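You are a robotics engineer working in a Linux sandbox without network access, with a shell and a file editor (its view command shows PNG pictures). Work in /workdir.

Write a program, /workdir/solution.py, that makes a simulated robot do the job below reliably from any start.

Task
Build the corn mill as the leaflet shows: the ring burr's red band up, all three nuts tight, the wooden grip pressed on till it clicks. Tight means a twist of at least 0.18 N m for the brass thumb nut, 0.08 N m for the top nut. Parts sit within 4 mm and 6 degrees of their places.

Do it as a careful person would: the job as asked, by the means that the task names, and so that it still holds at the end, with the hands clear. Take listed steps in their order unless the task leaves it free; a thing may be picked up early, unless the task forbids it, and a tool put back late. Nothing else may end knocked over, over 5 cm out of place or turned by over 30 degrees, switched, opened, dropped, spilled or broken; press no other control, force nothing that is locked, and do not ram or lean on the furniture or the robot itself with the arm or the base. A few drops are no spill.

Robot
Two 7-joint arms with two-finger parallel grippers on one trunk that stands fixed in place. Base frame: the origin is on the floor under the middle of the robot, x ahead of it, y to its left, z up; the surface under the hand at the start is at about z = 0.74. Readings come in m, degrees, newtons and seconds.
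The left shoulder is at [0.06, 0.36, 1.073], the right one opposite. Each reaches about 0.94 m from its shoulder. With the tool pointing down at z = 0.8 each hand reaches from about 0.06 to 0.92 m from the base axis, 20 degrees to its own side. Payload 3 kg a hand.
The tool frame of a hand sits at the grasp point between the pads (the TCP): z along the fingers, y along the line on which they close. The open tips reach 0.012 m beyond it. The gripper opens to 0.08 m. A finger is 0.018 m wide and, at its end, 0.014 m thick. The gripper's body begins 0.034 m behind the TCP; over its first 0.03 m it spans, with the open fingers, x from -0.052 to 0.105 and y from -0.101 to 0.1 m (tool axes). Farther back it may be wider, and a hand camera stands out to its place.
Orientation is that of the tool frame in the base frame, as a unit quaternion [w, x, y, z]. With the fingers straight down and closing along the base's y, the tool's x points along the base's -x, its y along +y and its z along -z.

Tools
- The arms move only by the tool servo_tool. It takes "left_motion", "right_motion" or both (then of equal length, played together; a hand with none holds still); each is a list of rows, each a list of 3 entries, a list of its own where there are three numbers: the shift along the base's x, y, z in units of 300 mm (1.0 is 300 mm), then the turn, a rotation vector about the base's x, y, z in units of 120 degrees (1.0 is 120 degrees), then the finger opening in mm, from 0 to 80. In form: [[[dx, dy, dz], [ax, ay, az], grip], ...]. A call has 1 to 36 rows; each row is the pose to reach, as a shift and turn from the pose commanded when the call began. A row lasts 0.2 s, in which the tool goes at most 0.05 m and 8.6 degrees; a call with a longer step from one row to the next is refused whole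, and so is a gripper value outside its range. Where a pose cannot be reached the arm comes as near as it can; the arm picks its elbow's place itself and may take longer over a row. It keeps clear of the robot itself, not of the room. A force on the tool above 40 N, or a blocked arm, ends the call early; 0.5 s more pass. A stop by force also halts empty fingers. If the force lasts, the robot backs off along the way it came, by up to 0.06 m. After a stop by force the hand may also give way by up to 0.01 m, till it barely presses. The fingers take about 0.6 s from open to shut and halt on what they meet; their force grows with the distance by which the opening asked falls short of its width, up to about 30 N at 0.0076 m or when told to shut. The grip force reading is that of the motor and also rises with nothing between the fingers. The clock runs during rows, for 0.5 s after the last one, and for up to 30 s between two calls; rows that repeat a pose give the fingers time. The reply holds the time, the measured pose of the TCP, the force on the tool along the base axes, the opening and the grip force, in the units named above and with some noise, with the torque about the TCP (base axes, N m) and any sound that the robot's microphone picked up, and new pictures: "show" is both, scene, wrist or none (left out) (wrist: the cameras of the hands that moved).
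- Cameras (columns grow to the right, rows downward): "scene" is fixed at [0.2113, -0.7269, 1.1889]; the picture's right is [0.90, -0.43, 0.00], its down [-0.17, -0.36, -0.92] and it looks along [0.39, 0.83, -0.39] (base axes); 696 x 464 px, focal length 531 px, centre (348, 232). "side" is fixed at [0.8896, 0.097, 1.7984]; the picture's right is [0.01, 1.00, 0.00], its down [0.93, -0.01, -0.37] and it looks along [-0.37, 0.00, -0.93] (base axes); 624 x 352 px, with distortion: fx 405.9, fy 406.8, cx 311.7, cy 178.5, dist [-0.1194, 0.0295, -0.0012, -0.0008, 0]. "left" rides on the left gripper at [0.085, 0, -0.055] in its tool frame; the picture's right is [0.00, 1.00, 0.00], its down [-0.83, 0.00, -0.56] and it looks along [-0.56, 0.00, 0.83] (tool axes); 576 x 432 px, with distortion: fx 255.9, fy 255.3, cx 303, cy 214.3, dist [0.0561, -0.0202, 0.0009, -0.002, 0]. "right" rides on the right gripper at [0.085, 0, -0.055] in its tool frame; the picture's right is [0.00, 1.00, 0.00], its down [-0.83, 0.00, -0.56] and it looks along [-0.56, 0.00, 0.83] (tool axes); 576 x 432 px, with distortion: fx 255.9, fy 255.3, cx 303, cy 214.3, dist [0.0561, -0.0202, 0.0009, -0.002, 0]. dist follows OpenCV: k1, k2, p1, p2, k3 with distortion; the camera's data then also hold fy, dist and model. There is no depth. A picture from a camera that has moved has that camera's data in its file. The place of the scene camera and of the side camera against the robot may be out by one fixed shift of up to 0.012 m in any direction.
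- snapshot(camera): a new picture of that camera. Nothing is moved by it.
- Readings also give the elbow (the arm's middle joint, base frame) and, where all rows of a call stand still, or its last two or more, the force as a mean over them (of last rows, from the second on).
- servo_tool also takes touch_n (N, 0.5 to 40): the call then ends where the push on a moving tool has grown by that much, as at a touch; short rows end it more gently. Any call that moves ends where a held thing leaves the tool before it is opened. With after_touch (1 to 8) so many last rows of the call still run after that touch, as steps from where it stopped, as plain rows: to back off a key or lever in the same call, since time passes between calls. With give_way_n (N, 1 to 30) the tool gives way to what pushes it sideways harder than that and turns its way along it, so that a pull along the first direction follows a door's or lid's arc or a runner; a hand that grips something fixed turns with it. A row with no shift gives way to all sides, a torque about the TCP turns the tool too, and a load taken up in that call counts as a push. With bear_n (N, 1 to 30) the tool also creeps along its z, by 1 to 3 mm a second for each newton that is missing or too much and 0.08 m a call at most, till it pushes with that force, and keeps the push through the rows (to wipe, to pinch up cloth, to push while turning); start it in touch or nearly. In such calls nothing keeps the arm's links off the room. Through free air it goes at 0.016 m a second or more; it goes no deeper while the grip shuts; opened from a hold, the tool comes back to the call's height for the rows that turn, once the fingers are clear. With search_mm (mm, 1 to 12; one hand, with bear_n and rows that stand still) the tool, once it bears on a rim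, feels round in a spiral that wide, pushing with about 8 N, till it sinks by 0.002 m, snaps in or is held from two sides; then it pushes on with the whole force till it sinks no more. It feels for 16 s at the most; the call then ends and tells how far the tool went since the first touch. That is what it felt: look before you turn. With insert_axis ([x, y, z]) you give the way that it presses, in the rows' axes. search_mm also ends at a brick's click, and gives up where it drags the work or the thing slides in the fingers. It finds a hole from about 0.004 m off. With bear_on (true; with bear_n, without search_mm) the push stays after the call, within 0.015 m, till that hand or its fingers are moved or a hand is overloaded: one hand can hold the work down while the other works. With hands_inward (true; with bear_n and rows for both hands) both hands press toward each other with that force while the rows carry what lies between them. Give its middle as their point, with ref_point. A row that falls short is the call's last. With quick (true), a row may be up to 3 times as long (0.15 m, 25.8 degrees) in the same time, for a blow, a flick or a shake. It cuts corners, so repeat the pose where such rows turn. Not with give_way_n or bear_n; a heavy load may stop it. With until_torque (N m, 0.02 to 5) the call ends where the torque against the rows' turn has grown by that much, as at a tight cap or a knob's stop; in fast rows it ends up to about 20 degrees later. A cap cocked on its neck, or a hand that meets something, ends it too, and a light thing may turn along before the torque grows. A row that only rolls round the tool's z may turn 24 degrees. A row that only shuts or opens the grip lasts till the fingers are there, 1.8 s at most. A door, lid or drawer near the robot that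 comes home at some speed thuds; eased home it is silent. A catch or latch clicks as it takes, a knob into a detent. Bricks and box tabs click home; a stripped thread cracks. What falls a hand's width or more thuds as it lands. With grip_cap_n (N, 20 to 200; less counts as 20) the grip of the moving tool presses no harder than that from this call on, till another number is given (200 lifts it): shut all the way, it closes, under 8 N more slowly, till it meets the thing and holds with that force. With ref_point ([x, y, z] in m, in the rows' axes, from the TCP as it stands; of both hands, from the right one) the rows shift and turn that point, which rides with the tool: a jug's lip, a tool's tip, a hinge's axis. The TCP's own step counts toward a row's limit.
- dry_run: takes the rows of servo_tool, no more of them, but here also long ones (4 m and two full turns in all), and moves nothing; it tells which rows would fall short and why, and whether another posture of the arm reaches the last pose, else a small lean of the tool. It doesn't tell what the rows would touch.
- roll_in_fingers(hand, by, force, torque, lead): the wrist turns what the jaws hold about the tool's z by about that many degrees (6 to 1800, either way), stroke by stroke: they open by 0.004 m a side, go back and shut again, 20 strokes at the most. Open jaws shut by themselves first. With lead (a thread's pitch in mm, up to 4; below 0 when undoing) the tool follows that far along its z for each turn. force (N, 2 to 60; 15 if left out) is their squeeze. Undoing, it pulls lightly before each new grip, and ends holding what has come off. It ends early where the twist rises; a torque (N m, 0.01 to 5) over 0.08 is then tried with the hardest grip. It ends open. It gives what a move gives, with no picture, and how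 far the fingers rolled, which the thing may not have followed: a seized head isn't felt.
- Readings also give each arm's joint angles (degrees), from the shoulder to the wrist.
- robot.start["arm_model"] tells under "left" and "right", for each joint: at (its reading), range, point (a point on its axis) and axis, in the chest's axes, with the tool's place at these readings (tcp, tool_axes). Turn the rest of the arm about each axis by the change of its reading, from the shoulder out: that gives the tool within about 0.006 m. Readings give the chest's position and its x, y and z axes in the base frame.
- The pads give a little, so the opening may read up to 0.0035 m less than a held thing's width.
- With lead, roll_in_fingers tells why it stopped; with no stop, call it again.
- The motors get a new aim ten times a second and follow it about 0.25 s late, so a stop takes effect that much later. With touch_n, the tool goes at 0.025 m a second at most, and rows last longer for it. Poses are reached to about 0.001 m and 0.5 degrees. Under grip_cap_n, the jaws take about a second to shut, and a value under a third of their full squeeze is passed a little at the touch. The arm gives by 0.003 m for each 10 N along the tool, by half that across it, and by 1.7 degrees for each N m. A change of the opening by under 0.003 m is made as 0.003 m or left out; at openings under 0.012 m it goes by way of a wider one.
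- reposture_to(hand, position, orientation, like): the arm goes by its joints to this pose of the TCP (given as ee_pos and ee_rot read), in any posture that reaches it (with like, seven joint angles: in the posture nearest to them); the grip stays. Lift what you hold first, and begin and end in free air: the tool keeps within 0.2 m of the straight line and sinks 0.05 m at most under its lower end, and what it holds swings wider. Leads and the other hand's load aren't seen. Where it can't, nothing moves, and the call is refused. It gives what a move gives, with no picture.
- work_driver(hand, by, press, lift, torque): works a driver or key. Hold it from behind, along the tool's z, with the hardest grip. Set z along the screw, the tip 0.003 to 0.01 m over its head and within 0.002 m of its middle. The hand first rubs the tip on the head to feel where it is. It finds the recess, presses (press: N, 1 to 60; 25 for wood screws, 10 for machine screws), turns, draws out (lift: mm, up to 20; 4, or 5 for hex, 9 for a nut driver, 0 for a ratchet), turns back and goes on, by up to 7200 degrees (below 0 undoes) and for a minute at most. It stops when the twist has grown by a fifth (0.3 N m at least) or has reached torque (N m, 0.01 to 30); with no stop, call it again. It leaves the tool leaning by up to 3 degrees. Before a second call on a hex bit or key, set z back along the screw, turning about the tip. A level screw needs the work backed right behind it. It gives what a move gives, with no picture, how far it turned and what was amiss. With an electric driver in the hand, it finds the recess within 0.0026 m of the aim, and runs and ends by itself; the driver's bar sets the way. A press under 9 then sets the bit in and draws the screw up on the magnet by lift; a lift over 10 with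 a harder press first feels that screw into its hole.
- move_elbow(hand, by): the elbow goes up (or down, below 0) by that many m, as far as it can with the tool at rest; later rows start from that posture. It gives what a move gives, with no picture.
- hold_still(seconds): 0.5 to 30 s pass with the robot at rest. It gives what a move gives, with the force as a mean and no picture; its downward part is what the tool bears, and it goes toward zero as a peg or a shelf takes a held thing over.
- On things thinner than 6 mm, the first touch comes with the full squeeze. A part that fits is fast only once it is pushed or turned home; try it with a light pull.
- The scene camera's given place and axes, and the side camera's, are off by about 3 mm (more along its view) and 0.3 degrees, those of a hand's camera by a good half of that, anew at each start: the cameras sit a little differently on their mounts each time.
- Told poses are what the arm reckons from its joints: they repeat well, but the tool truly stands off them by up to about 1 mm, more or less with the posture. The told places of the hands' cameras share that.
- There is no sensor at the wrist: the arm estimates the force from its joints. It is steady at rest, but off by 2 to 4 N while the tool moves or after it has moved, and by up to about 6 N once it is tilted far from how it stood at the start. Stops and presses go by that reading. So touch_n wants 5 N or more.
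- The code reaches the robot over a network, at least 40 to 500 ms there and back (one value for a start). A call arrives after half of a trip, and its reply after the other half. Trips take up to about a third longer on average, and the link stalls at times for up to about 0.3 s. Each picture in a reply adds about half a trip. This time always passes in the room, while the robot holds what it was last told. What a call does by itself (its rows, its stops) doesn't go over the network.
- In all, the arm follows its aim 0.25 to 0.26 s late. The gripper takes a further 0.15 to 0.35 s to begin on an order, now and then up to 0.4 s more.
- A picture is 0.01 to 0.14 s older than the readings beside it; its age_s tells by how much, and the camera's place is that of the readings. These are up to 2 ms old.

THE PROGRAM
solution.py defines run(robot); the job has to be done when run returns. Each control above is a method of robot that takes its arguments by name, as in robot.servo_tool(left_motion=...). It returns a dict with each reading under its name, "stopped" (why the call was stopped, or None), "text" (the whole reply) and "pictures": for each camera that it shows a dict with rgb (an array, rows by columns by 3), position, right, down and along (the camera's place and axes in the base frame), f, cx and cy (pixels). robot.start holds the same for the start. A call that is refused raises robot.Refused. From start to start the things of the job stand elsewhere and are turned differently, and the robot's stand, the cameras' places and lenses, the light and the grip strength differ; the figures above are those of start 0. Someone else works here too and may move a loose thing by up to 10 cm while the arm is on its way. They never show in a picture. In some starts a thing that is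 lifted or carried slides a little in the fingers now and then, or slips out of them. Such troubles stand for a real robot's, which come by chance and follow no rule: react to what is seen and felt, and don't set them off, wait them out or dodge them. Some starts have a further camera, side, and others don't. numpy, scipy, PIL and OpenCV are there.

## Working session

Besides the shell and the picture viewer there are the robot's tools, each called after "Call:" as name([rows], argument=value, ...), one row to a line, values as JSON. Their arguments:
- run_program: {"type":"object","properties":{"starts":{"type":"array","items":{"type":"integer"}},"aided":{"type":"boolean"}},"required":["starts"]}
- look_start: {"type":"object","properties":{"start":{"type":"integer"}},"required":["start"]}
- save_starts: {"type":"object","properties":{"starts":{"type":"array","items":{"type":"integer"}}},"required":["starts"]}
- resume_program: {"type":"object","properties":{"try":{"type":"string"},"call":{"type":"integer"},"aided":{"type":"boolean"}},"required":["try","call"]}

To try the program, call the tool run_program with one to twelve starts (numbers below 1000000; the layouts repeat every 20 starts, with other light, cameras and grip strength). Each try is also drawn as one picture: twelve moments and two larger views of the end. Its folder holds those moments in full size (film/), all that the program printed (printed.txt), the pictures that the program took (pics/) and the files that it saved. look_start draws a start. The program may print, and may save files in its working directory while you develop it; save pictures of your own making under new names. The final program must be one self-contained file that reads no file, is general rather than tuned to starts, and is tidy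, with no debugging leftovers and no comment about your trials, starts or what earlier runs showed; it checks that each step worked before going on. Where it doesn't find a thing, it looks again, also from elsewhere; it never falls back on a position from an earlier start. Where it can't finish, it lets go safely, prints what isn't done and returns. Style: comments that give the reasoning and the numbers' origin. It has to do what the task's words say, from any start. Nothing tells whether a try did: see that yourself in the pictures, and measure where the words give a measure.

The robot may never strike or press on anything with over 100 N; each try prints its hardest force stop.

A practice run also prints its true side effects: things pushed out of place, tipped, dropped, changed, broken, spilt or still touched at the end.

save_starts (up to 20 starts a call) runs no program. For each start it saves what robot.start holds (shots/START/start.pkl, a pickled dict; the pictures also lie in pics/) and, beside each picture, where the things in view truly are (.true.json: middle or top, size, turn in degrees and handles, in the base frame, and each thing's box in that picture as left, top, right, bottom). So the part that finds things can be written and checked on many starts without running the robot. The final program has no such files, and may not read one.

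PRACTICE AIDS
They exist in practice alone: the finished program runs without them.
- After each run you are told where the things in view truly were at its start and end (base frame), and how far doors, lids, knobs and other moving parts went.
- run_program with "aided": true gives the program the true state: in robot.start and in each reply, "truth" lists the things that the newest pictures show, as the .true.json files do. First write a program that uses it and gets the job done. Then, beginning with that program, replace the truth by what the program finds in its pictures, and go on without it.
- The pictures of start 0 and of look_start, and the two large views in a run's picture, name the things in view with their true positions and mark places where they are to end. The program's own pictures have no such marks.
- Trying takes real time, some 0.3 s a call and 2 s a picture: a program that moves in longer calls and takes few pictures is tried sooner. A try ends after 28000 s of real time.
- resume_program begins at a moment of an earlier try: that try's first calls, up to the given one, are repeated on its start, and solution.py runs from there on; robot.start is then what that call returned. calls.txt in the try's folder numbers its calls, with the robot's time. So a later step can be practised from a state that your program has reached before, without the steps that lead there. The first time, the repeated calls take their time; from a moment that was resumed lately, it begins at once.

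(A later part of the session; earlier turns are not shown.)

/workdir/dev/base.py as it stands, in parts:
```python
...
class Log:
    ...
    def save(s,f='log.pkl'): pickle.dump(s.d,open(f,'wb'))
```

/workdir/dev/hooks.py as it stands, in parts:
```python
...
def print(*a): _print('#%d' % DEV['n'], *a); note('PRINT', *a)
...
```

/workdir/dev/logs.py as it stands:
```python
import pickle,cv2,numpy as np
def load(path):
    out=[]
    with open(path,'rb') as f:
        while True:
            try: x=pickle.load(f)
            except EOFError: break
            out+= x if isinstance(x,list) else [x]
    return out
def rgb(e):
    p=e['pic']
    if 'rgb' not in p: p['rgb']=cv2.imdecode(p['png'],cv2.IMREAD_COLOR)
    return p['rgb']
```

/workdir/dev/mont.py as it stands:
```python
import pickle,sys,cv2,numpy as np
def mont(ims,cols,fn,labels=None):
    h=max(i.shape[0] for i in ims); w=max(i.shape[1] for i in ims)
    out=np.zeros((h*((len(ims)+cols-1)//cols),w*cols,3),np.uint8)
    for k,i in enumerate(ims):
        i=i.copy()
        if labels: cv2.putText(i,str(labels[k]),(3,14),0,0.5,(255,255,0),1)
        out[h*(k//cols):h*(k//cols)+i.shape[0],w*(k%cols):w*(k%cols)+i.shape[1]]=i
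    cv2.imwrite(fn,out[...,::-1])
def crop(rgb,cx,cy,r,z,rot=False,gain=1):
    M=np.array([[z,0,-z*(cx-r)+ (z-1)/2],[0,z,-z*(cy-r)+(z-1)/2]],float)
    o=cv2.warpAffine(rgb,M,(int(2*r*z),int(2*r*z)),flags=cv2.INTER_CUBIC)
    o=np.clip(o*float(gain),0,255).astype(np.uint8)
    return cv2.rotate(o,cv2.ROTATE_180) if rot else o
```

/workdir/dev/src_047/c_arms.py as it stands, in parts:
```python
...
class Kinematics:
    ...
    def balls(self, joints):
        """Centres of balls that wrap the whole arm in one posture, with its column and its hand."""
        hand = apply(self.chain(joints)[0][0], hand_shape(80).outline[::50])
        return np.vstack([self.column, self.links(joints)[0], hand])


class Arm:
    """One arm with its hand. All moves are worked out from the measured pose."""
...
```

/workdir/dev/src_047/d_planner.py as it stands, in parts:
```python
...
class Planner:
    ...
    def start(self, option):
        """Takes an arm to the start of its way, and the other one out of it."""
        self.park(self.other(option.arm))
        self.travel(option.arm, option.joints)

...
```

Call:
run_program(starts=[411,412,413,414,415,418,419,420,423,429,430,436])

```text
start 411: the program ran to its end; ended at 1336 s after 622 calls; force stops 0; side effects: none; picture: runs/053_start411/film.png
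truly, at the start (base frame, m): mill body middle [0.491, -0.052, 0.82], turned -103.0 degrees; meal drawer middle [0.273, 0.079, 0.758], turned 140.0 degrees; spindle middle [0.448, 0.144, 0.818], turned -109.0 degrees; cone burr middle [0.705, 0.122, 0.754], turned -143.0 degrees; ring burr middle [0.475, 0.254, 0.754], turned 152.0 degrees; copper hopper middle [0.359, 0.285, 0.765], turned -108.0 degrees; bridge middle [0.491, -0.332, 0.746], turned -53.0 degrees; spacer middle [0.379, -0.198, 0.75], turned 70.0 degrees; crank middle [0.272, -0.136, 0.751], turned -5.0 degrees; brass thumb nut middle [0.302, -0.199, 0.747], turned -6.0 degrees; brass thumb nut middle [0.309, -0.382, 0.747], turned -84.0 degrees; top nut middle [0.391, -0.311, 0.75], turned -176.0 degrees; wooden grip middle [0.305, -0.439, 0.756], turned 155.0 degrees; mill leaflet middle [0.753, -0.156, 0.873], turned -87.0 degrees; peg block middle [0.448, 0.144, 0.75], turned -109.0 degrees
truly, at the end (base frame, m): mill body middle [0.49, -0.053, 0.82], turned -103.0 degrees; meal drawer middle [0.488, -0.052, 0.772], turned -103.0 degrees; spindle middle [0.512, -0.057, 0.862], turned -170.0 degrees; cone burr middle [0.512, -0.058, 0.823], turned 65.0 degrees; ring burr middle [0.512, -0.058, 0.821], turned -176.0 degrees; copper hopper middle [0.511, -0.058, 0.852], turned 146.0 degrees; bridge middle [0.512, -0.057, 0.884], turned 76.0 degrees; spacer middle [0.511, -0.057, 0.9], turned 124.0 degrees; crank middle [0.504, -0.096, 0.919], turned -101.0 degrees; brass thumb nut middle [0.527, 0.005, 0.897], turned -162.0 degrees; brass thumb nut middle [0.498, -0.12, 0.897], turned 109.0 degrees; top nut middle [0.511, -0.057, 0.931], turned -138.0 degrees; wooden grip middle [0.496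, -0.135, 0.931], turned 71.0 degrees
The mill is built.

start 412: the program ran to its end; ended at 1413 s after 731 calls; force stops 0; side effects: none; picture: runs/053_start412/film.png
truly, at the start (base frame, m): mill body middle [0.501, -0.036, 0.82], turned -91.0 degrees; meal drawer middle [0.391, 0.174, 0.758], turned 159.0 degrees; spindle middle [0.582, 0.152, 0.818], turned -71.0 degrees; cone burr middle [0.666, -0.131, 0.754], turned -53.0 degrees; ring burr middle [0.634, 0.296, 0.754], turned 62.0 degrees; copper hopper middle [0.411, 0.373, 0.765], turned 141.0 degrees; bridge middle [0.588, -0.421, 0.746], turned -159.0 degrees; spacer middle [0.565, 0.087, 0.75], turned -96.0 degrees; crank middle [0.666, -0.281, 0.751], turned -92.0 degrees; brass thumb nut middle [0.373, 0.069, 0.747], turned -74.0 degrees; brass thumb nut middle [0.356, -0.284, 0.747], turned -163.0 degrees; top nut middle [0.385, -0.237, 0.75], turned 87.0 degrees; wooden grip middle [0.676, -0.193, 0.756], turned 69.0 degrees; peg block middle [0.582, 0.152, 0.75], turned -71.0 degrees; mill leaflet middle [0.831, -0.109, 0.873], turned -96.0 degrees
truly, at the end (base frame, m): mill body middle [0.5, -0.037, 0.82], turned -91.0 degrees; meal drawer middle [0.498, -0.037, 0.772], turned -91.0 degrees; spindle middle [0.522, -0.037, 0.862], turned -163.0 degrees; cone burr middle [0.523, -0.037, 0.823], turned 29.0 degrees; ring burr middle [0.523, -0.037, 0.821], turned 46.0 degrees; copper hopper middle [0.523, -0.038, 0.852], turned -158.0 degrees; bridge middle [0.522, -0.036, 0.884], turned -91.0 degrees; spacer middle [0.522, -0.038, 0.9], turned 117.0 degrees; crank middle [0.521, -0.077, 0.919], turned -91.0 degrees; brass thumb nut middle [0.524,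 0.027, 0.897], turned 128.0 degrees; brass thumb nut middle [0.522, -0.101, 0.897], turned -156.0 degrees; top nut middle [0.522, -0.038, 0.931], turned 56.0 degrees; wooden grip middle [0.52, -0.117, 0.932], turned 155.0 degrees
The mill is built.

start 413: the program ran to its end; ended at 1344 s after 669 calls; force stops 0; side effects: none; picture: runs/053_start413/film.png
truly, at the start (base frame, m): mill body middle [0.529, -0.036, 0.82], turned -108.0 degrees; meal drawer middle [0.518, 0.176, 0.758], turned -68.0 degrees; spindle middle [0.682, 0.155, 0.818], turned -113.0 degrees; cone burr middle [0.7, 0.072, 0.754], turned -159.0 degrees; ring burr middle [0.738, 0.256, 0.754], turned -87.0 degrees; copper hopper middle [0.549, 0.311, 0.765], turned -73.0 degrees; bridge middle [0.71, -0.065, 0.746], turned 69.0 degrees; spacer middle [0.606, -0.185, 0.75], turned 77.0 degrees; crank middle [0.589, -0.309, 0.751], turned -117.0 degrees; brass thumb nut middle [0.415, -0.292, 0.747], turned -21.0 degrees; brass thumb nut middle [0.543, -0.185, 0.747], turned 136.0 degrees; top nut middle [0.457, -0.189, 0.75], turned -147.0 degrees; wooden grip middle [0.604, -0.407, 0.756], turned -65.0 degrees; peg block middle [0.682, 0.155, 0.75], turned -113.0 degrees
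truly, at the end (base frame, m): mill body middle [0.529, -0.036, 0.82], turned -107.0 degrees; meal drawer middle [0.527, -0.035, 0.772], turned -107.0 degrees; spindle middle [0.551, -0.042, 0.862], turned -177.0 degrees; cone burr middle [0.551, -0.043, 0.823], turned -111.0 degrees; ring burr middle [0.551, -0.043, 0.821], turned 166.0 degrees; copper hopper middle [0.551, -0.043, 0.852], turned -179.0 degrees; bridge middle [0.55, -0.042, 0.884], turned 72.0 degrees; spacer middle [0.551, -0.042, 0.9], turned -83.0 degrees; crank middle [0.539, -0.08, 0.919], turned -107.0 degrees; brass thumb nut middle [0.57, 0.019, 0.897], turned 169.0 degrees; brass thumb nut middle [0.532, -0.104, 0.897], turned 152.0 degrees; top nut middle [0.551, -0.043, 0.931], turned -150.0 degrees; wooden grip middle [0.528, -0.118, 0.932], turned -8.0 degrees
The mill is built.

start 414: the program ran to its end; ended at 1317 s after 687 calls; force stops 1, the hardest at 40 N; side effects: none; picture: runs/053_start414/film.png
truly, at the start (base frame, m): mill body middle [0.43, 0.033, 0.82], turned -90.0 degrees; meal drawer middle [0.611, 0.332, 0.758], turned 95.0 degrees; spindle middle [0.492, 0.185, 0.818], turned -70.0 degrees; cone burr middle [0.246, -0.014, 0.754], turned -139.0 degrees; ring burr middle [0.444, 0.371, 0.754], turned -102.0 degrees; copper hopper middle [0.275, 0.424, 0.765], turned 83.0 degrees; bridge middle [0.588, -0.212, 0.746], turned 98.0 degrees; spacer middle [0.499, -0.185, 0.75], turned 40.0 degrees; crank middle [0.429, -0.185, 0.751], turned 103.0 degrees; brass thumb nut middle [0.569, -0.04, 0.747], turned 157.0 degrees; brass thumb nut middle [0.497, -0.301, 0.747], turned -104.0 degrees; top nut middle [0.354, -0.163, 0.75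], turned 56.0 degrees; wooden grip middle [0.362, -0.218, 0.756], turned 80.0 degrees; mill leaflet middle [0.741, -0.023, 0.873], turned -91.0 degrees; peg block middle [0.492, 0.185, 0.75], turned -70.0 degrees
truly, at the end (base frame, m): mill body middle [0.429, 0.033, 0.82], turned -90.0 degrees; meal drawer middle [0.427, 0.033, 0.772], turned -90.0 degrees; spindle middle [0.451, 0.033, 0.862], turned -159.0 degrees; cone burr middle [0.452, 0.033, 0.823], turned 144.0 degrees; ring burr middle [0.452, 0.033, 0.821], turned -101.0 degrees; copper hopper middle [0.452, 0.033, 0.852], turned 19.0 degrees; bridge middle [0.451, 0.034, 0.884], turned -90.0 degrees; spacer middle [0.452, 0.033, 0.9], turned 145.0 degrees; crank middle [0.452, -0.006, 0.919], turned -89.0 degrees; brass thumb nut middle [0.451, 0.097, 0.897], turned -15.0 degrees; brass thumb nut middle [0.452, -0.031, 0.897], turned -72.0 degrees; top nut middle [0.451, 0.033, 0.931], turned 61.0 degrees; wooden grip middle [0.453, -0.046, 0.932], turned 80.0 degrees
The mill is built.

start 415: the program ran to its end; ended at 1664 s after 693 calls; force stops 0; side effects: none; picture: runs/053_start415/film.png
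truly, at the start (base frame, m): mill body middle [0.529, 0.069, 0.82], turned -93.0 degrees; meal drawer middle [0.374, 0.249, 0.758], turned -88.0 degrees; spindle middle [0.505, 0.216, 0.818], turned -102.0 degrees; cone burr middle [0.767, 0.289, 0.754], turned -79.0 degrees; ring burr middle [0.674, 0.159, 0.754], turned 89.0 degrees; copper hopper middle [0.565, 0.371, 0.765], turned 114.0 degrees; bridge middle [0.579, -0.286, 0.746], turned -118.0 degrees; spacer middle [0.357, 0.132, 0.75], turned 31.0 degrees; crank middle [0.506, -0.114, 0.751], turned 143.0 degrees; brass thumb nut middle [0.375, -0.124, 0.747], turned 161.0 degrees; brass thumb nut middle [0.467, -0.219, 0.747], turned -87.0 degrees; top nut middle [0.37, 0.043, 0.75], turned -67.0 degrees; wooden grip middle [0.683, -0.163, 0.756], turned -142.0 degrees; peg block middle [0.505, 0.216, 0.75], turned -102.0 degrees; mill leaflet middle [0.847, -0.033, 0.873], turned -90.0 degrees
truly, at the end (base frame, m): mill body middle [0.528, 0.069, 0.82], turned -92.0 degrees; meal drawer middle [0.525, 0.069, 0.772], turned -92.0 degrees; spindle middle [0.55, 0.069, 0.862], turned -101.0 degrees; cone burr middle [0.55, 0.069, 0.823], turned -173.0 degrees; ring burr middle [0.55, 0.068, 0.821], turned -4.0 degrees; copper hopper middle [0.551, 0.069, 0.852], turned 49.0 degrees; bridge middle [0.549, 0.069, 0.884], turned -92.0 degrees; spacer middle [0.55, 0.069, 0.9], turned 73.0 degrees; crank middle [0.548, 0.029, 0.919], turned -92.0 degrees; brass thumb nut middle [0.548, 0.004, 0.897], turned -52.0 degrees; brass thumb nut middle [0.553, 0.132, 0.897], turned 117.0 degrees; top nut middle [0.55, 0.069, 0.931], turned -48.0 degrees; wooden grip middle [0.547, -0.011, 0.931], turned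 -63.0 degrees
Trouble: the spacer isn't where it was.
The mill is built.

start 418: the program ran to its end; ended at 1464 s after 696 calls; force stops 0; side effects: none; picture: runs/053_start418/film.png
truly, at the start (base frame, m): mill body middle [0.528, 0.094, 0.82], turned -2.0 degrees; meal drawer middle [0.329, 0.384, 0.758], turned 178.0 degrees; spindle middle [0.429, 0.29, 0.818], turned -124.0 degrees; cone burr middle [0.52, 0.239, 0.754], turned 119.0 degrees; ring burr middle [0.657, 0.292, 0.754], turned 124.0 degrees; copper hopper middle [0.284, 0.049, 0.765], turned 110.0 degrees; bridge middle [0.511, -0.307, 0.746], turned -2.0 degrees; spacer middle [0.33, 0.171, 0.75], turned -5.0 degrees; crank middle [0.285, -0.078, 0.751], turned -139.0 degrees; brass thumb nut middle [0.398, -0.116, 0.747], turned 2.0 degrees; brass thumb nut middle [0.418, -0.037, 0.747], turned 58.0 degrees; top nut middle [0.496, -0.056, 0.75], turned 98.0 degrees; wooden grip middle [0.408, -0.228, 0.756], turned 24.0 degrees; peg block middle [0.429, 0.29, 0.75], turned -124.0 degrees; mill leaflet middle [0.768, -0.021, 0.873], turned -93.0 degrees
truly, at the end (base frame, m): mill body middle [0.526, 0.096, 0.82], turned -3.0 degrees; meal drawer middle [0.526, 0.093, 0.772], turned -3.0 degrees; spindle middle [0.527, 0.118, 0.862], turned -132.0 degrees; cone burr middle [0.527, 0.118, 0.823], turned -60.0 degrees; ring burr middle [0.527, 0.118, 0.821], turned 3.0 degrees; copper hopper middle [0.527, 0.118, 0.852], turned 29.0 degrees; bridge middle [0.527, 0.118, 0.884], turned -3.0 degrees; spacer middle [0.528, 0.118, 0.9], turned -161.0 degrees; crank middle [0.567, 0.118, 0.919], turned -1.0 degrees; brass thumb nut middle [0.463, 0.121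, 0.897], turned -63.0 degrees; brass thumb nut middle [0.591, 0.115, 0.897], turned 95.0 degrees; top nut middle [0.528, 0.119, 0.931], turned 76.0 degrees; wooden grip middle [0.607, 0.118, 0.932], turned 115.0 degrees
The mill is built.

start 419: the program ran to its end; ended at 1431 s after 702 calls; force stops 0; side effects: none; picture: runs/053_start419/film.png
truly, at the start (base frame, m): mill body middle [0.447, 0.07, 0.82], turned -76.0 degrees; meal drawer middle [0.406, 0.276, 0.758], turned -102.0 degrees; spindle middle [0.624, 0.235, 0.818], turned -80.0 degrees; cone burr middle [0.539, 0.375, 0.754], turned 119.0 degrees; ring burr middle [0.451, 0.402, 0.754], turned 34.0 degrees; copper hopper middle [0.329, 0.427, 0.765], turned -19.0 degrees; bridge middle [0.469, -0.202, 0.746], turned -114.0 degrees; spacer middle [0.295, 0.249, 0.75], turned 82.0 degrees; crank middle [0.615, -0.013, 0.751], turned -55.0 degrees; brass thumb nut middle [0.356, -0.18, 0.747], turned 33.0 degrees; brass thumb nut middle [0.286, 0.045, 0.747], turned 97.0 degrees; top nut middle [0.286, -0.166, 0.75], turned 107.0 degrees; wooden grip middle [0.594, -0.13, 0.756], turned 113.0 degrees; peg block middle [0.624, 0.235, 0.75], turned -80.0 degrees; mill leaflet middle [0.816, 0.119, 0.873], turned -85.0 degrees
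truly, at the end (base frame, m): mill body middle [0.446, 0.07, 0.82], turned -76.0 degrees; meal drawer middle [0.444, 0.07, 0.772], turned -76.0 degrees; spindle middle [0.467, 0.076, 0.862], turned -146.0 degrees; cone burr middle [0.468, 0.076, 0.823], turned 141.0 degrees; ring burr middle [0.467, 0.076, 0.821], turned 33.0 degrees; copper hopper middle [0.467, 0.076, 0.852], turned -103.0 degrees; bridge middle [0.467, 0.076, 0.884], turned -76.0 degrees; spacer middle [0.467, 0.075, 0.9], turned -17.0 degrees; crank middle [0.476, 0.037, 0.919], turned -76.0 degrees; brass thumb nut middle [0.453, 0.138, 0.897], turned -89.0 degrees; brass thumb nut middle [0.483, 0.013, 0.897], turned 119.0 degrees; top nut middle [0.467, 0.075, 0.931], turned 97.0 degrees; wooden grip middle [0.486, -0.002, 0.932], turned 95.0 degrees
Trouble: the hopper isn't where it was.
The mill is built.

start 420: the program ran to its end; ended at 1265 s after 671 calls; force stops 0; side effects: none; picture: runs/053_start420/film.png
truly, at the start (base frame, m): mill body middle [0.555, 0.115, 0.82], turned 174.0 degrees; meal drawer middle [0.473, 0.332, 0.758], turned -72.0 degrees; spindle middle [0.64, 0.309, 0.818], turned -86.0 degrees; cone burr middle [0.687, 0.221, 0.754], turned -90.0 degrees; ring burr middle [0.667, 0.418, 0.754], turned -93.0 degrees; copper hopper middle [0.506, 0.472, 0.765], turned 157.0 degrees; bridge middle [0.735, -0.196, 0.746], turned 172.0 degrees; spacer middle [0.716, -0.02, 0.75], turned 178.0 degrees; crank middle [0.677, -0.281, 0.751], turned -18.0 degrees; brass thumb nut middle [0.64, -0.114, 0.747], turned -38.0 degrees; brass thumb nut middle [0.403, 0.014, 0.747], turned -115.0 degrees; top nut middle [0.533, -0.339, 0.75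], turned 128.0 degrees; wooden grip middle [0.514, -0.11, 0.756], turned -75.0 degrees; peg block middle [0.64, 0.309, 0.75], turned -86.0 degrees
truly, at the end (base frame, m): mill body middle [0.554, 0.115, 0.82], turned 174.0 degrees; meal drawer middle [0.555, 0.118, 0.772], turned 174.0 degrees; spindle middle [0.553, 0.093, 0.862], turned -136.0 degrees; cone burr middle [0.552, 0.093, 0.823], turned 55.0 degrees; ring burr middle [0.552, 0.093, 0.821], turned -129.0 degrees; copper hopper middle [0.552, 0.093, 0.852], turned 28.0 degrees; bridge middle [0.553, 0.094, 0.884], turned 174.0 degrees; spacer middle [0.553, 0.094, 0.9], turned 14.0 degrees; crank middle [0.514, 0.098, 0.919], turned 174.0 degrees; brass thumb nut middle [0.488, 0.099, 0.897], turned -20.0 degrees; brass thumb nut middle [0.616, 0.086, 0.897], turned 95.0 degrees; top nut middle [0.553, 0.094, 0.931], turned 175.0 degrees; wooden grip middle [0.474, 0.102, 0.933], turned -20.0 degrees
The mill is built.

start 423: the program ran to its end; ended at 1641 s after 701 calls; force stops 0; side effects: none; picture: runs/053_start423/film.png
truly, at the start (base frame, m): mill body middle [0.552, -0.12, 0.82], turned 84.0 degrees; meal drawer middle [0.448, 0.108, 0.758], turned -67.0 degrees; spindle middle [0.667, 0.102, 0.818], turned -72.0 degrees; cone burr middle [0.708, 0.009, 0.754], turned -158.0 degrees; ring burr middle [0.655, 0.249, 0.754], turned 133.0 degrees; copper hopper middle [0.483, 0.283, 0.765], turned 157.0 degrees; bridge middle [0.783, -0.329, 0.746], turned -168.0 degrees; spacer middle [0.684, -0.087, 0.75], turned -171.0 degrees; crank middle [0.63, -0.458, 0.751], turned 119.0 degrees; brass thumb nut middle [0.377, -0.086, 0.747], turned 60.0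 degrees; brass thumb nut middle [0.407, -0.256, 0.747], turned -71.0 degrees; top nut middle [0.325, -0.025, 0.75], turned 67.0 degrees; wooden grip middle [0.394, -0.404, 0.756], turned 1.0 degrees; peg block middle [0.667, 0.102, 0.75], turned -72.0 degrees; mill leaflet middle [0.85, -0.059, 0.873], turned -88.0 degrees
truly, at the end (base frame, m): mill body middle [0.551, -0.121, 0.82], turned 84.0 degrees; meal drawer middle [0.554, -0.121, 0.772], turned 84.0 degrees; spindle middle [0.529, -0.118, 0.862], turned -106.0 degrees; cone burr middle [0.529, -0.118, 0.823], turned 61.0 degrees; ring burr middle [0.529, -0.118, 0.821], turned -83.0 degrees; copper hopper middle [0.529, -0.118, 0.852], turned -102.0 degrees; bridge middle [0.53, -0.119, 0.884], turned 84.0 degrees; spacer middle [0.53, -0.118, 0.9], turned 38.0 degrees; crank middle [0.533, -0.078, 0.919], turned 84.0 degrees; brass thumb nut middle [0.536, -0.054, 0.897], turned 31.0 degrees; brass thumb nut middle [0.522, -0.182, 0.897], turned 142.0 degrees; top nut middle [0.529, -0.118, 0.931], turned 67.0 degrees; wooden grip middle [0.537, -0.039, 0.932], turned -142.0 degrees
Trouble: the hopper isn't where it was.
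The mill is built.

start 429: the program ran to its end; ended at 1413 s after 704 calls; force stops 0; side effects: none; picture: runs/053_start429/film.png
truly, at the start (base frame, m): mill body middle [0.47, 0.047, 0.82], turned 177.0 degrees; meal drawer middle [0.28, 0.145, 0.758], turned -28.0 degrees; spindle middle [0.419, 0.217, 0.818], turned -69.0 degrees; cone burr middle [0.412, 0.38, 0.754], turned 106.0 degrees; ring burr middle [0.594, 0.215, 0.754], turned 92.0 degrees; copper hopper middle [0.286, 0.385, 0.765], turned 136.0 degrees; bridge middle [0.47, -0.228, 0.746], turned 14.0 degrees; spacer middle [0.251, -0.141, 0.75], turned -58.0 degrees; crank middle [0.634, -0.247, 0.751], turned -104.0 degrees; brass thumb nut middle [0.561, -0.139, 0.747], turned 40.0 degrees; brass thumb nut middle [0.51, -0.105, 0.747], turned -56.0 degrees; top nut middle [0.371, -0.31, 0.75], turned 20.0 degrees; wooden grip middle [0.371, -0.409, 0.756], turned 28.0 degrees; mill leaflet middle [0.759, 0.042, 0.873], turned -91.0 degrees; peg block middle [0.419, 0.217, 0.75], turned -69.0 degrees
truly, at the end (base frame, m): mill body middle [0.469, 0.048, 0.82], turned 177.0 degrees; meal drawer middle [0.469, 0.05, 0.772], turned 177.0 degrees; spindle middle [0.468, 0.025, 0.862], turned -72.0 degrees; cone burr middle [0.468, 0.025, 0.823], turned -19.0 degrees; ring burr middle [0.468, 0.025, 0.821], turned 14.0 degrees; copper hopper middle [0.468, 0.026, 0.852], turned 136.0 degrees; bridge middle [0.469, 0.026, 0.884], turned -3.0 degrees; spacer middle [0.469, 0.025, 0.9], turned -110.0 degrees; crank middle [0.429, 0.027, 0.919], turned 177.0 degrees; brass thumb nut middle [0.532, 0.022, 0.897], turned -56.0 degrees; brass thumb nut middle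 [0.404, 0.029, 0.897], turned -125.0 degrees; top nut middle [0.468, 0.025, 0.931], turned -68.0 degrees; wooden grip middle [0.389, 0.029, 0.932], turned -95.0 degrees
The mill is built.

start 430: the program ran to its end; ended at 1359 s after 684 calls; force stops 0; side effects: none; picture: runs/053_start430/film.png
truly, at the start (base frame, m): mill body middle [0.417, -0.025, 0.82], turned 116.0 degrees; meal drawer middle [0.302, 0.19, 0.758], turned -92.0 degrees; spindle middle [0.513, 0.154, 0.818], turned -76.0 degrees; cone burr middle [0.469, 0.368, 0.754], turned -165.0 degrees; ring burr middle [0.574, 0.271, 0.754], turned 4.0 degrees; copper hopper middle [0.306, 0.328, 0.765], turned 74.0 degrees; bridge middle [0.553, -0.379, 0.746], turned 18.0 degrees; spacer middle [0.507, -0.246, 0.75], turned 84.0 degrees; crank middle [0.548, -0.255, 0.751], turned -90.0 degrees; brass thumb nut middle [0.248, -0.02, 0.747], turned -97.0 degrees; brass thumb nut middle [0.413, -0.199, 0.747], turned -179.0 degrees; top nut middle [0.287, -0.287, 0.75], turned 78.0 degrees; wooden grip middle [0.333, -0.21, 0.756], turned 129.0 degrees; peg block middle [0.513, 0.154, 0.75], turned -76.0 degrees; mill leaflet middle [0.742, -0.109, 0.873], turned -90.0 degrees
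truly, at the end (base frame, m): mill body middle [0.415, -0.025, 0.82], turned 117.0 degrees; meal drawer middle [0.417, -0.024, 0.772], turned 117.0 degrees; spindle middle [0.395, -0.036, 0.862], turned -133.0 degrees; cone burr middle [0.395, -0.036, 0.823], turned -137.0 degrees; ring burr middle [0.394, -0.035, 0.821], turned 16.0 degrees; copper hopper middle [0.394, -0.036, 0.852], turned -154.0 degrees; bridge middle [0.396, -0.036, 0.884], turned 116.0 degrees; spacer middle [0.395, -0.036, 0.9], turned -20.0 degrees; crank middle [0.377, -0.001, 0.919], turned 117.0 degrees; brass thumb nut middle [0.366, 0.021, 0.897], turned -107.0 degrees; brass thumb nut middle [0.424, -0.093, 0.897], turned 32.0 degrees; top nut middle [0.395, -0.036, 0.931], turned 123.0 degrees; wooden grip middle [0.358, 0.034, 0.932], turned 172.0 degrees
The mill is built.

start 436: the program ran to its end; ended at 1430 s after 719 calls; force stops 0; side effects: none; picture: runs/053_start436/film.png
truly, at the start (base frame, m): mill body middle [0.421, 0.02, 0.82], turned -90.0 degrees; meal drawer middle [0.379, 0.205, 0.758], turned -91.0 degrees; spindle middle [0.503, 0.198, 0.818], turned -69.0 degrees; cone burr middle [0.48, 0.325, 0.754], turned 10.0 degrees; ring burr middle [0.25, 0.171, 0.754], turned -66.0 degrees; copper hopper middle [0.371, 0.41, 0.765], turned 108.0 degrees; bridge middle [0.491, -0.279, 0.746], turned 139.0 degrees; spacer middle [0.213, -0.137, 0.75], turned -17.0 degrees; crank middle [0.253, 0.017, 0.751], turned 42.0 degrees; brass thumb nut middle [0.489, -0.372, 0.747], turned 99.0 degrees; brass thumb nut middle [0.449, -0.12, 0.747], turned 178.0 degrees; top nut middle [0.563, -0.165, 0.75], turned 104.0 degrees; wooden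 grip middle [0.564, -0.059, 0.756], turned 146.0 degrees; mill leaflet middle [0.715, 0.056, 0.873], turned -87.0 degrees; peg block middle [0.503, 0.198, 0.75], turned -69.0 degrees
truly, at the end (base frame, m): mill body middle [0.42, 0.02, 0.82], turned -90.0 degrees; meal drawer middle [0.417, 0.019, 0.772], turned -90.0 degrees; spindle middle [0.442, 0.02, 0.862], turned 20.0 degrees; cone burr middle [0.442, 0.02, 0.822], turned -28.0 degrees; ring burr middle [0.441, 0.02, 0.821], turned -6.0 degrees; copper hopper middle [0.441, 0.021, 0.852], turned 29.0 degrees; bridge middle [0.441, 0.02, 0.884], turned -91.0 degrees; spacer middle [0.442, 0.019, 0.9], turned -154.0 degrees; crank middle [0.442, -0.02, 0.919], turned -90.0 degrees; brass thumb nut middle [0.442, -0.044, 0.897], turned -135.0 degrees; brass thumb nut middle [0.442, 0.084, 0.897], turned 62.0 degrees; top nut middle [0.442, 0.02, 0.931], turned 124.0 degrees; wooden grip middle [0.442, -0.06, 0.933], turned 174.0 degrees
Trouble: no free way for the right arm.
The mill is built.
```

```bash
cd /workdir && cp solution.py dev/solution_053.py && rm -rf dev/src_053 && cp -r src dev/src_053 && cat > dev/t49.py <<'EOF'
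import sys,glob
from PIL import Image, ImageDraw
runs=sorted(glob.glob('/workdir/runs/%s_*'%sys.argv[1])); W=Image.new('RGB',(4*400,3*300))
for k,r in enumerate(runs):
    im=Image.open(r+'/film.png').convert('RGB').crop((20,600,620,1000)).resize((400,267),Image.LANCZOS)
    last=sorted(glob.glob(r+'/film/11_*'))[0]; im=Image.open(last).convert('RGB'); w,h=im.size
    im=im.crop((w*0.22,h*0.2,w*0.78,h*0.83)).resize((400,300),Image.LANCZOS)
    ImageDraw.Draw(im).text((4,4),r[-3:],fill='yellow'); W.paste(im,(k%4*400,k//4*300))
W.save('/workdir/v/a.png')
EOF
python dev/t49.py 053 && cat > dev/t50.py <<'EOF'
import numpy as np
# true end places of run 053: body(x,y,yaw), drawer, spindle, cone, ring, hopper, bridge(x,y,yaw), spacer, nut, nut, top nut, grip, crank yaw
D={411:[(490,-53,-103),(488,-52),(512,-57),(512,-58),(512,-58),(511,-58),(512,-57,76),(511,-57),(527,5),(498,-120),(511,-57),(496,-135),-101],
412:[(500,-37,-91),(498,-37),(522,-37),(523,-37),(523,-37),(523,-38),(522,-36,-91),(522,-38),(524,27),(522,-101),(522,-38),(520,-117),-91],
413:[(529,-36,-107),(527,-35),(551,-42),(551,-43),(551,-43),(551,-43),(550,-42,72),(551,-42),(570,19),(532,-104),(551,-43),(528,-118),-107],
414:[(429,33,-90),(427,33),(451,33),(452,33),(452,33),(452,33),(451,34,-90),(452,33),(451,97),(452,-31),(451,33),(453,-46),-89],
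415:[(528,69,-92),(525,69),(550,69),(550,69),(550,68),(551,69),(549,69,-92),(550,69),(548,4),(553,132),(550,69),(547,-11),-92],
418:[(526,96,-3),(526,93),(527,118),(527,118),(527,118),(527,118),(527,118,-3),(528,118),(463,121),(591,115),(528,119),(607,118),-1],
419:[(446,70,-76),(444,70),(467,76),(468,76),(467,76),(467,76),(467,76,-76),(467,75),(453,138),(483,13),(467,75),(486,-2),-76],
420:[(554,115,174),(555,118),(553,93),(552,93),(552,93),(552,93),(553,94,174),(553,94),(488,99),(616,86),(553,94),(474,102),174],
423:[(551,-121,84),(554,-121),(529,-118),(529,-118),(529,-118),(529,-118),(530,-119,84),(530,-118),(536,-54),(522,-182),(529,-118),(537,-39),84],
429:[(469,48,177),(469,50),(468,25),(468,25),(468,25),(468,26),(469,26,-3),(469,25),(532,22),(404,29),(468,25),(389,29),177],
430:[(415,-25,117),(417,-24),(395,-36),(395,-36),(394,-35),(394,-36),(396,-36,116),(395,-36),(366,21),(424,-93),(395,-36),(358,34),117],
436:[(420,20,-90),(417,19),(442,20),(442,20),(441,20),(441,21),(441,20,-91),(442,19),(442,-44),(442,84),(442,20),(442,-60),-90]}
for s,(b,dr,sp,co,ri,ho,br,spc,n1,n2,tn,gr,cy) in D.items():
    a=np.radians(b[2]); X=np.array([np.cos(a),np.sin(a)]); Y=np.array([-X[1],X[0]]); o=np.array(b[:2])+22.5*Y
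    e=lambda p,q:np.linalg.norm(np.array(p[:2])-q); c=np.radians(cy)
    errs=[e(dr,o-25*Y)]+[e(p,o) for p in (sp,co,ri,ho,br,spc,tn)]+[min(e(n,o+64*X),e(n,o-64*X)) for n in (n1,n2)]+[e(gr,o+78*np.array([np.cos(c),np.sin(c)]))]
    print(s,'worst sideways error %.1f mm'%max(errs),'bridge turn %d'%((br[2]-b[2]+90)%180-90))
EOF
python dev/t50.py
```

```text
411 worst sideways error 1.4 mm bridge turn -1
412 worst sideways error 2.0 mm bridge turn 0
413 worst sideways error 0.9 mm bridge turn -1
414 worst sideways error 1.1 mm bridge turn 0
415 worst sideways error 1.7 mm bridge turn 0
418 worst sideways error 2.0 mm bridge turn 0
419 worst sideways error 1.9 mm bridge turn 0
420 worst sideways error 1.9 mm bridge turn 0
423 worst sideways error 2.1 mm bridge turn 0
429 worst sideways error 1.3 mm bridge turn 0
430 worst sideways error 1.6 mm bridge turn -1
436 worst sideways error 2.1 mm bridge turn -1
```

View /workdir/v/a.png

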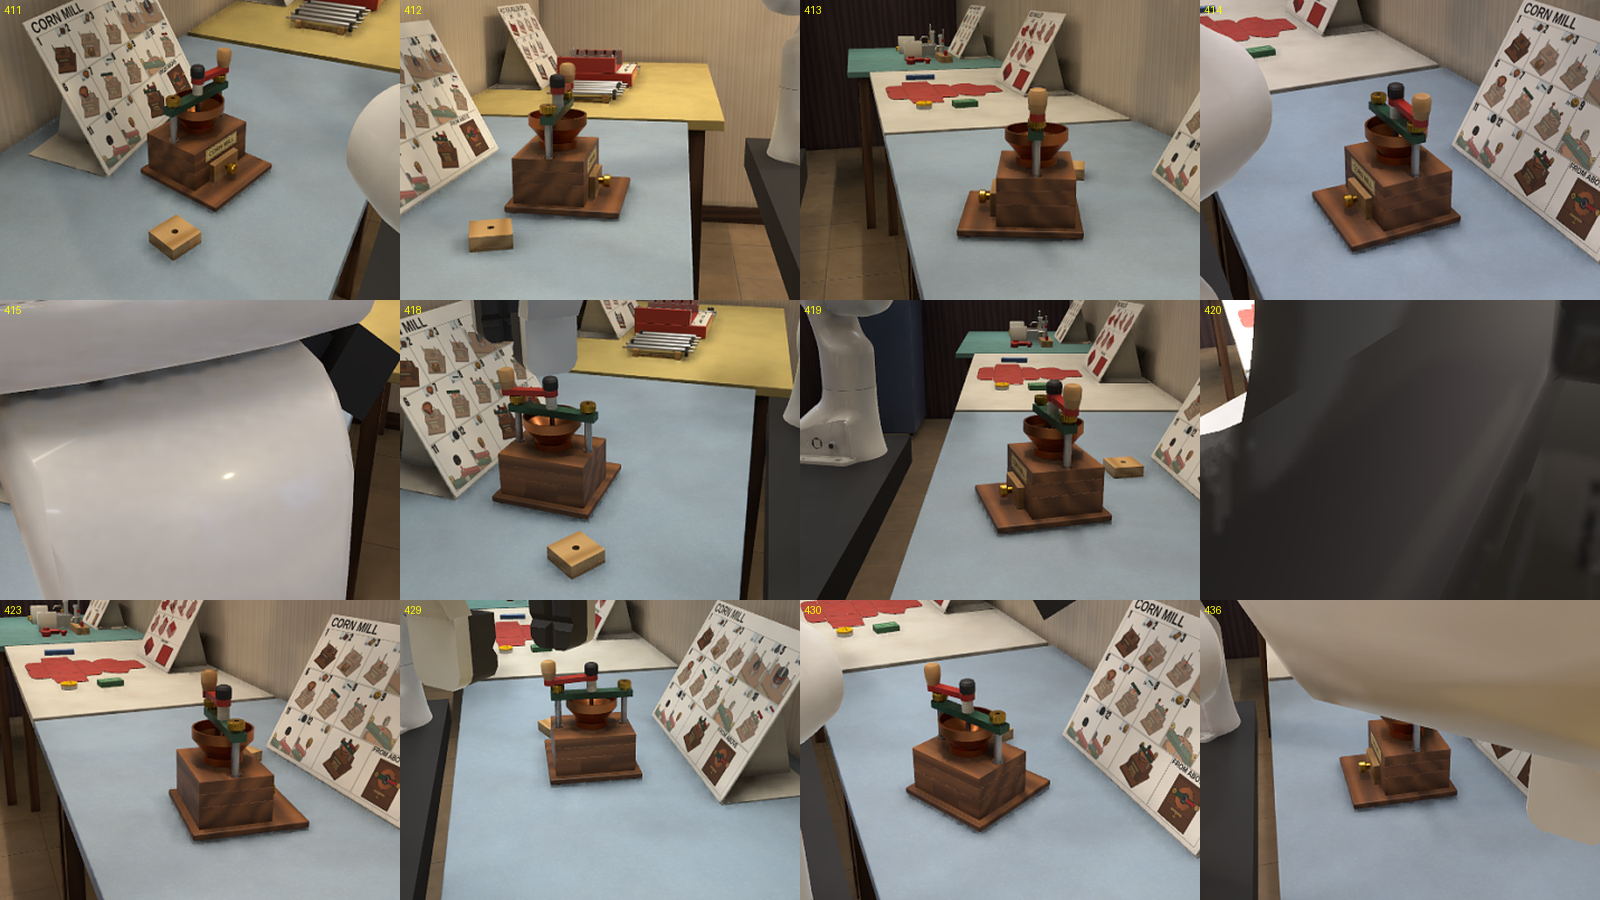

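```bash
cd /workdir/dev && cat lib.py | head -30; grep -a "passed its limit" ../runs/0[34]*/notes.txt | sed 's/.*runs\///' | awk '{print $1,$4}' | sed 's/\/notes.txt:/ /' | awk '{print $3}' | sort | uniq -c | sort -rn | head; cat > t51.py <<'EOF'
from lib import *
import glob,json
s=pickle.load(open('/workdir/shots/0/start.pkl','rb'))
class R: start=s
arms={h:Arm(R,h,dict(s)) for h in('left','right')}
rows=[]
for f in sorted(glob.glob('/workdir/runs/0[345]*/pics/000_scene.json')):
    p=np.array(json.load(open(f))['position']); st=int(f.split('start')[1].split('/')[0])
    d=min(np.linalg.norm(a.kinematics.balls(a.parking)-p,axis=1).min() for a in arms.values())
    rows.append((st%20,st,p.round(2).tolist(),round(d,2)))
seen=set()
for r in sorted(rows):
    if r[1] not in seen: seen.add(r[1]); print(r)
EOF
python t51.py | awk '{printf "%s   ", $0; if (NR%3==0) print ""}'
```

```text
import sys,glob,types,pickle,os
sys.path.insert(0,'/workdir/dev')
_m=types.ModuleType('sol'); sys.modules['sol']=_m
for _f in sorted(glob.glob('/workdir/src/*.py')):
    exec(compile(open(_f).read(),_f,'exec'),_m.__dict__)
globals().update({k:v for k,v in _m.__dict__.items() if not k.startswith('__')})
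SOL=_m
from logs import load,rgb
from mont import mont,crop
np.set_printoptions(suppress=True,precision=2,linewidth=200)
SHAPES = {'mill body': BODY, 'meal drawer': DRAWER, 'spindle': SPINDLE, 'cone burr': CONE, 'ring burr': RING, 'copper hopper': HOPPER, 'bridge': BRIDGE,
          'brass thumb nut': THUMB_NUT, 'spacer': SPACER, 'crank': CRANK, 'top nut': TOP_NUT, 'wooden grip': GRIP, 'peg block': PEG_BLOCK, 'mill leaflet': LEAFLET}
OFFSET = {'mill body': shift(0, 22.5), 'meal drawer': shift(0, -33), 'crank': shift(-38), 'mill leaflet': shift(0, -96.5)}
def true_pose(t):
    return moved(turn('z', t['yaw']), [*t['centre'][:2], t['foot_top_z'][0]]) @ OFFSET.get(t['name'], np.eye(4))
STARTS=[101,103,111,124,135,147,157,169,178,199]
NOMINAL=np.eye(4); NOMINAL[:3,:3]=np.array([[0,1,0],[-0.827,0,-0.5623],[-0.5623,0,0.827]]).T; NOMINAL[:3,:3]=Rotation.from_matrix(NOMINAL[:3,:3]).as_matrix(); NOMINAL[:3,3]=[0.085,0,-0.055]
def told(p):
    T=np.eye(4); T[:3,:3]=Rotation.from_matrix(np.array([p['right'],p['down'],p['along']]).T).as_matrix(); T[:3,3]=p['position']; return T
def pic(e,mount=None,held=True):
    rgb(e); p=e['pic']
    if e['hand'] not in('left','right'): return Picture(p,told(p))
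    cov=[(finger_shape(round(e['w'])),e['pose'])]
    if held and e['held']: cov.append((SHAPES[e['held']],e['pose']@e['in_hand']))
    return Picture(p,e['pose']@(NOMINAL if mount is None else mount),cov)
def overlay(P,items,z=3,box=None,gain=1.0):
    """items: (shape,pose,covers)"""
    os_=[(Outline(P,s,T,c,4),T) for s,T,c in items]
    if box is None:
        px=np.vstack([o.draw(T)[0] for o,T in os_ if len(o)]); c=(px.min(0)+px.max(0))/2; r=(px.max(0)-px.min(0)).max()/2+6
      2 stack>fetch>set_aside>slide
      1 take
      1 stack>fetch>take>pinch>set_grip
      1 left
      1 drop>set_aside>slide
(0, 360, [0.39, -0.8, 1.12], np.float64(0.13))   (0, 380, [0.14, -0.72, 1.07], np.float64(0.15))   (0, 400, [0.23, 0.89, 1.25], np.float64(0.1))   
(0, 420, [0.26, -0.73, 1.24], np.float64(0.04))   (1, 361, [0.09, -0.71, 1.21], np.float64(0.15))   (1, 381, [0.22, -0.73, 1.18], np.float64(0.02))   
(1, 401, [0.18, -0.7, 1.21], np.float64(0.07))   (2, 362, [0.13, 0.81, 1.13], np.float64(0.14))   (2, 382, [0.13, 0.79, 1.19], np.float64(0.09))   
(2, 402, [0.11, -1.11, 1.25], np.float64(0.37))   (3, 363, [0.13, 0.72, 1.16], np.float64(0.11))   (3, 383, [0.15, 0.71, 1.24], np.float64(0.09))   
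(3, 403, [0.09, -0.83, 1.27], np.float64(0.19))   (3, 423, [0.18, -0.91, 1.13], np.float64(0.16))   (4, 364, [0.2, -0.79, 1.16], np.float64(0.06))   
(4, 384, [0.26, -0.81, 1.12], np.float64(0.07))   (4, 404, [0.14, -1.1, 1.35], np.float64(0.37))   (5, 365, [0.18, -0.75, 1.16], np.float64(0.06))   
(5, 385, [0.38, -0.74, 1.24], np.float64(0.06))   (5, 405, [0.1, -0.7, 1.27], np.float64(0.15))   (6, 366, [0.3, -0.9, 1.13], np.float64(0.15))   
(6, 386, [0.1, -0.83, 1.2], np.float64(0.16))   (6, 406, [0.22, -1.25, 1.16], np.float64(0.47))   (7, 367, [0.26, 0.95, 1.2], np.float64(0.17))   
(7, 387, [0.2, -0.83, 1.3], np.float64(0.11))   (7, 407, [-0.01, 1.23, 1.27], np.float64(0.51))   (8, 368, [0.12, -0.76, 1.3], np.float64(0.13))   
(8, 388, [0.1, -0.82, 1.09], np.float64(0.18))   (8, 408, [0.15, -0.84, 1.07], np.float64(0.17))   (9, 369, [0.06, -0.77, 1.24], np.float64(0.19))   
(9, 389, [0.13, -0.83, 1.15], np.float64(0.14))   (9, 409, [0.13, -1.51, 1.54], np.float64(0.8))   (9, 429, [0.3, -0.86, 1.19], np.float64(0.09))   
(10, 350, [0.33, -1.27, 1.15], np.float64(0.5))   (10, 370, [0.29, -0.88, 1.27], np.float64(0.12))   (10, 390, [0.23, -0.92, 1.12], np.float64(0.16))   
(10, 410, [0.3, -0.91, 1.16], np.float64(0.14))   (10, 430, [0.11, -0.86, 1.27], np.float64(0.18))   (11, 351, [0.19, -0.85, 1.28], np.float64(0.13))   
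(11, 371, [0.14, -0.89, 1.07], np.float64(0.2))   (11, 391, [0.04, -0.85, 1.1], np.float64(0.24))   (11, 411, [0.11, 0.71, 1.3], np.float64(0.14))   
(12, 352, [0.23, 0.88, 1.15], np.float64(0.13))   (12, 372, [0.13, 0.83, 1.21], np.float64(0.11))   (12, 392, [0.17, 0.87, 1.09], np.float64(0.17))   
(12, 412, [0.32, 0.9, 1.08], np.float64(0.18))   (13, 353, [0.28, -0.85, 1.17], np.float64(0.09))   (13, 373, [0.14, -0.82, 1.12], np.float64(0.14))   
(13, 393, [0.2, -0.8, 1.25], np.float64(0.09))   (13, 413, [0.28, -0.88, 1.08], np.float64(0.15))   (14, 354, [-0.06, -1.15, 1.18], np.float64(0.48))   
(14, 374, [0.03, -1.05, 1.42], np.float64(0.4))   (14, 394, [0.11, -0.79, 1.12], np.float64(0.15))   (14, 414, [0.07, -0.74, 1.24], np.float64(0.17))   
(15, 355, [0.09, 0.8, 1.25], np.float64(0.13))   (15, 375, [0.23, -0.81, 1.13], np.float64(0.07))   (15, 395, [0.2, -1.16, 1.18], np.float64(0.39))   
(15, 415, [0.21, 0.83, 1.3], np.float64(0.07))   (16, 376, [0.26, -0.83, 1.13], np.float64(0.08))   (16, 396, [0.25, -0.83, 1.12], np.float64(0.08))   
(16, 416, [0.18, -0.82, 1.12], np.float64(0.11))   (16, 436, [0.22, -0.8, 1.21], np.float64(0.05))   (17, 377, [0.2, 0.88, 1.32], np.float64(0.13))   
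(17, 397, [0.4, 0.9, 1.27], np.float64(0.19))   (17, 417, [0.05, -0.9, 1.29], np.float64(0.26))   (18, 378, [0.19, 0.89, 1.13], np.float64(0.16))   
(18, 398, [0.07, 0.84, 1.15], np.float64(0.18))   (18, 418, [0.22, 0.88, 1.19], np.float64(0.11))   (19, 379, [0.18, -0.68, 1.29], np.float64(0.07))   
(19, 399, [0.19, -0.68, 1.27], np.float64(0.06))   (19, 419, [0.38, -0.76, 1.09], np.float64(0.12))   
```

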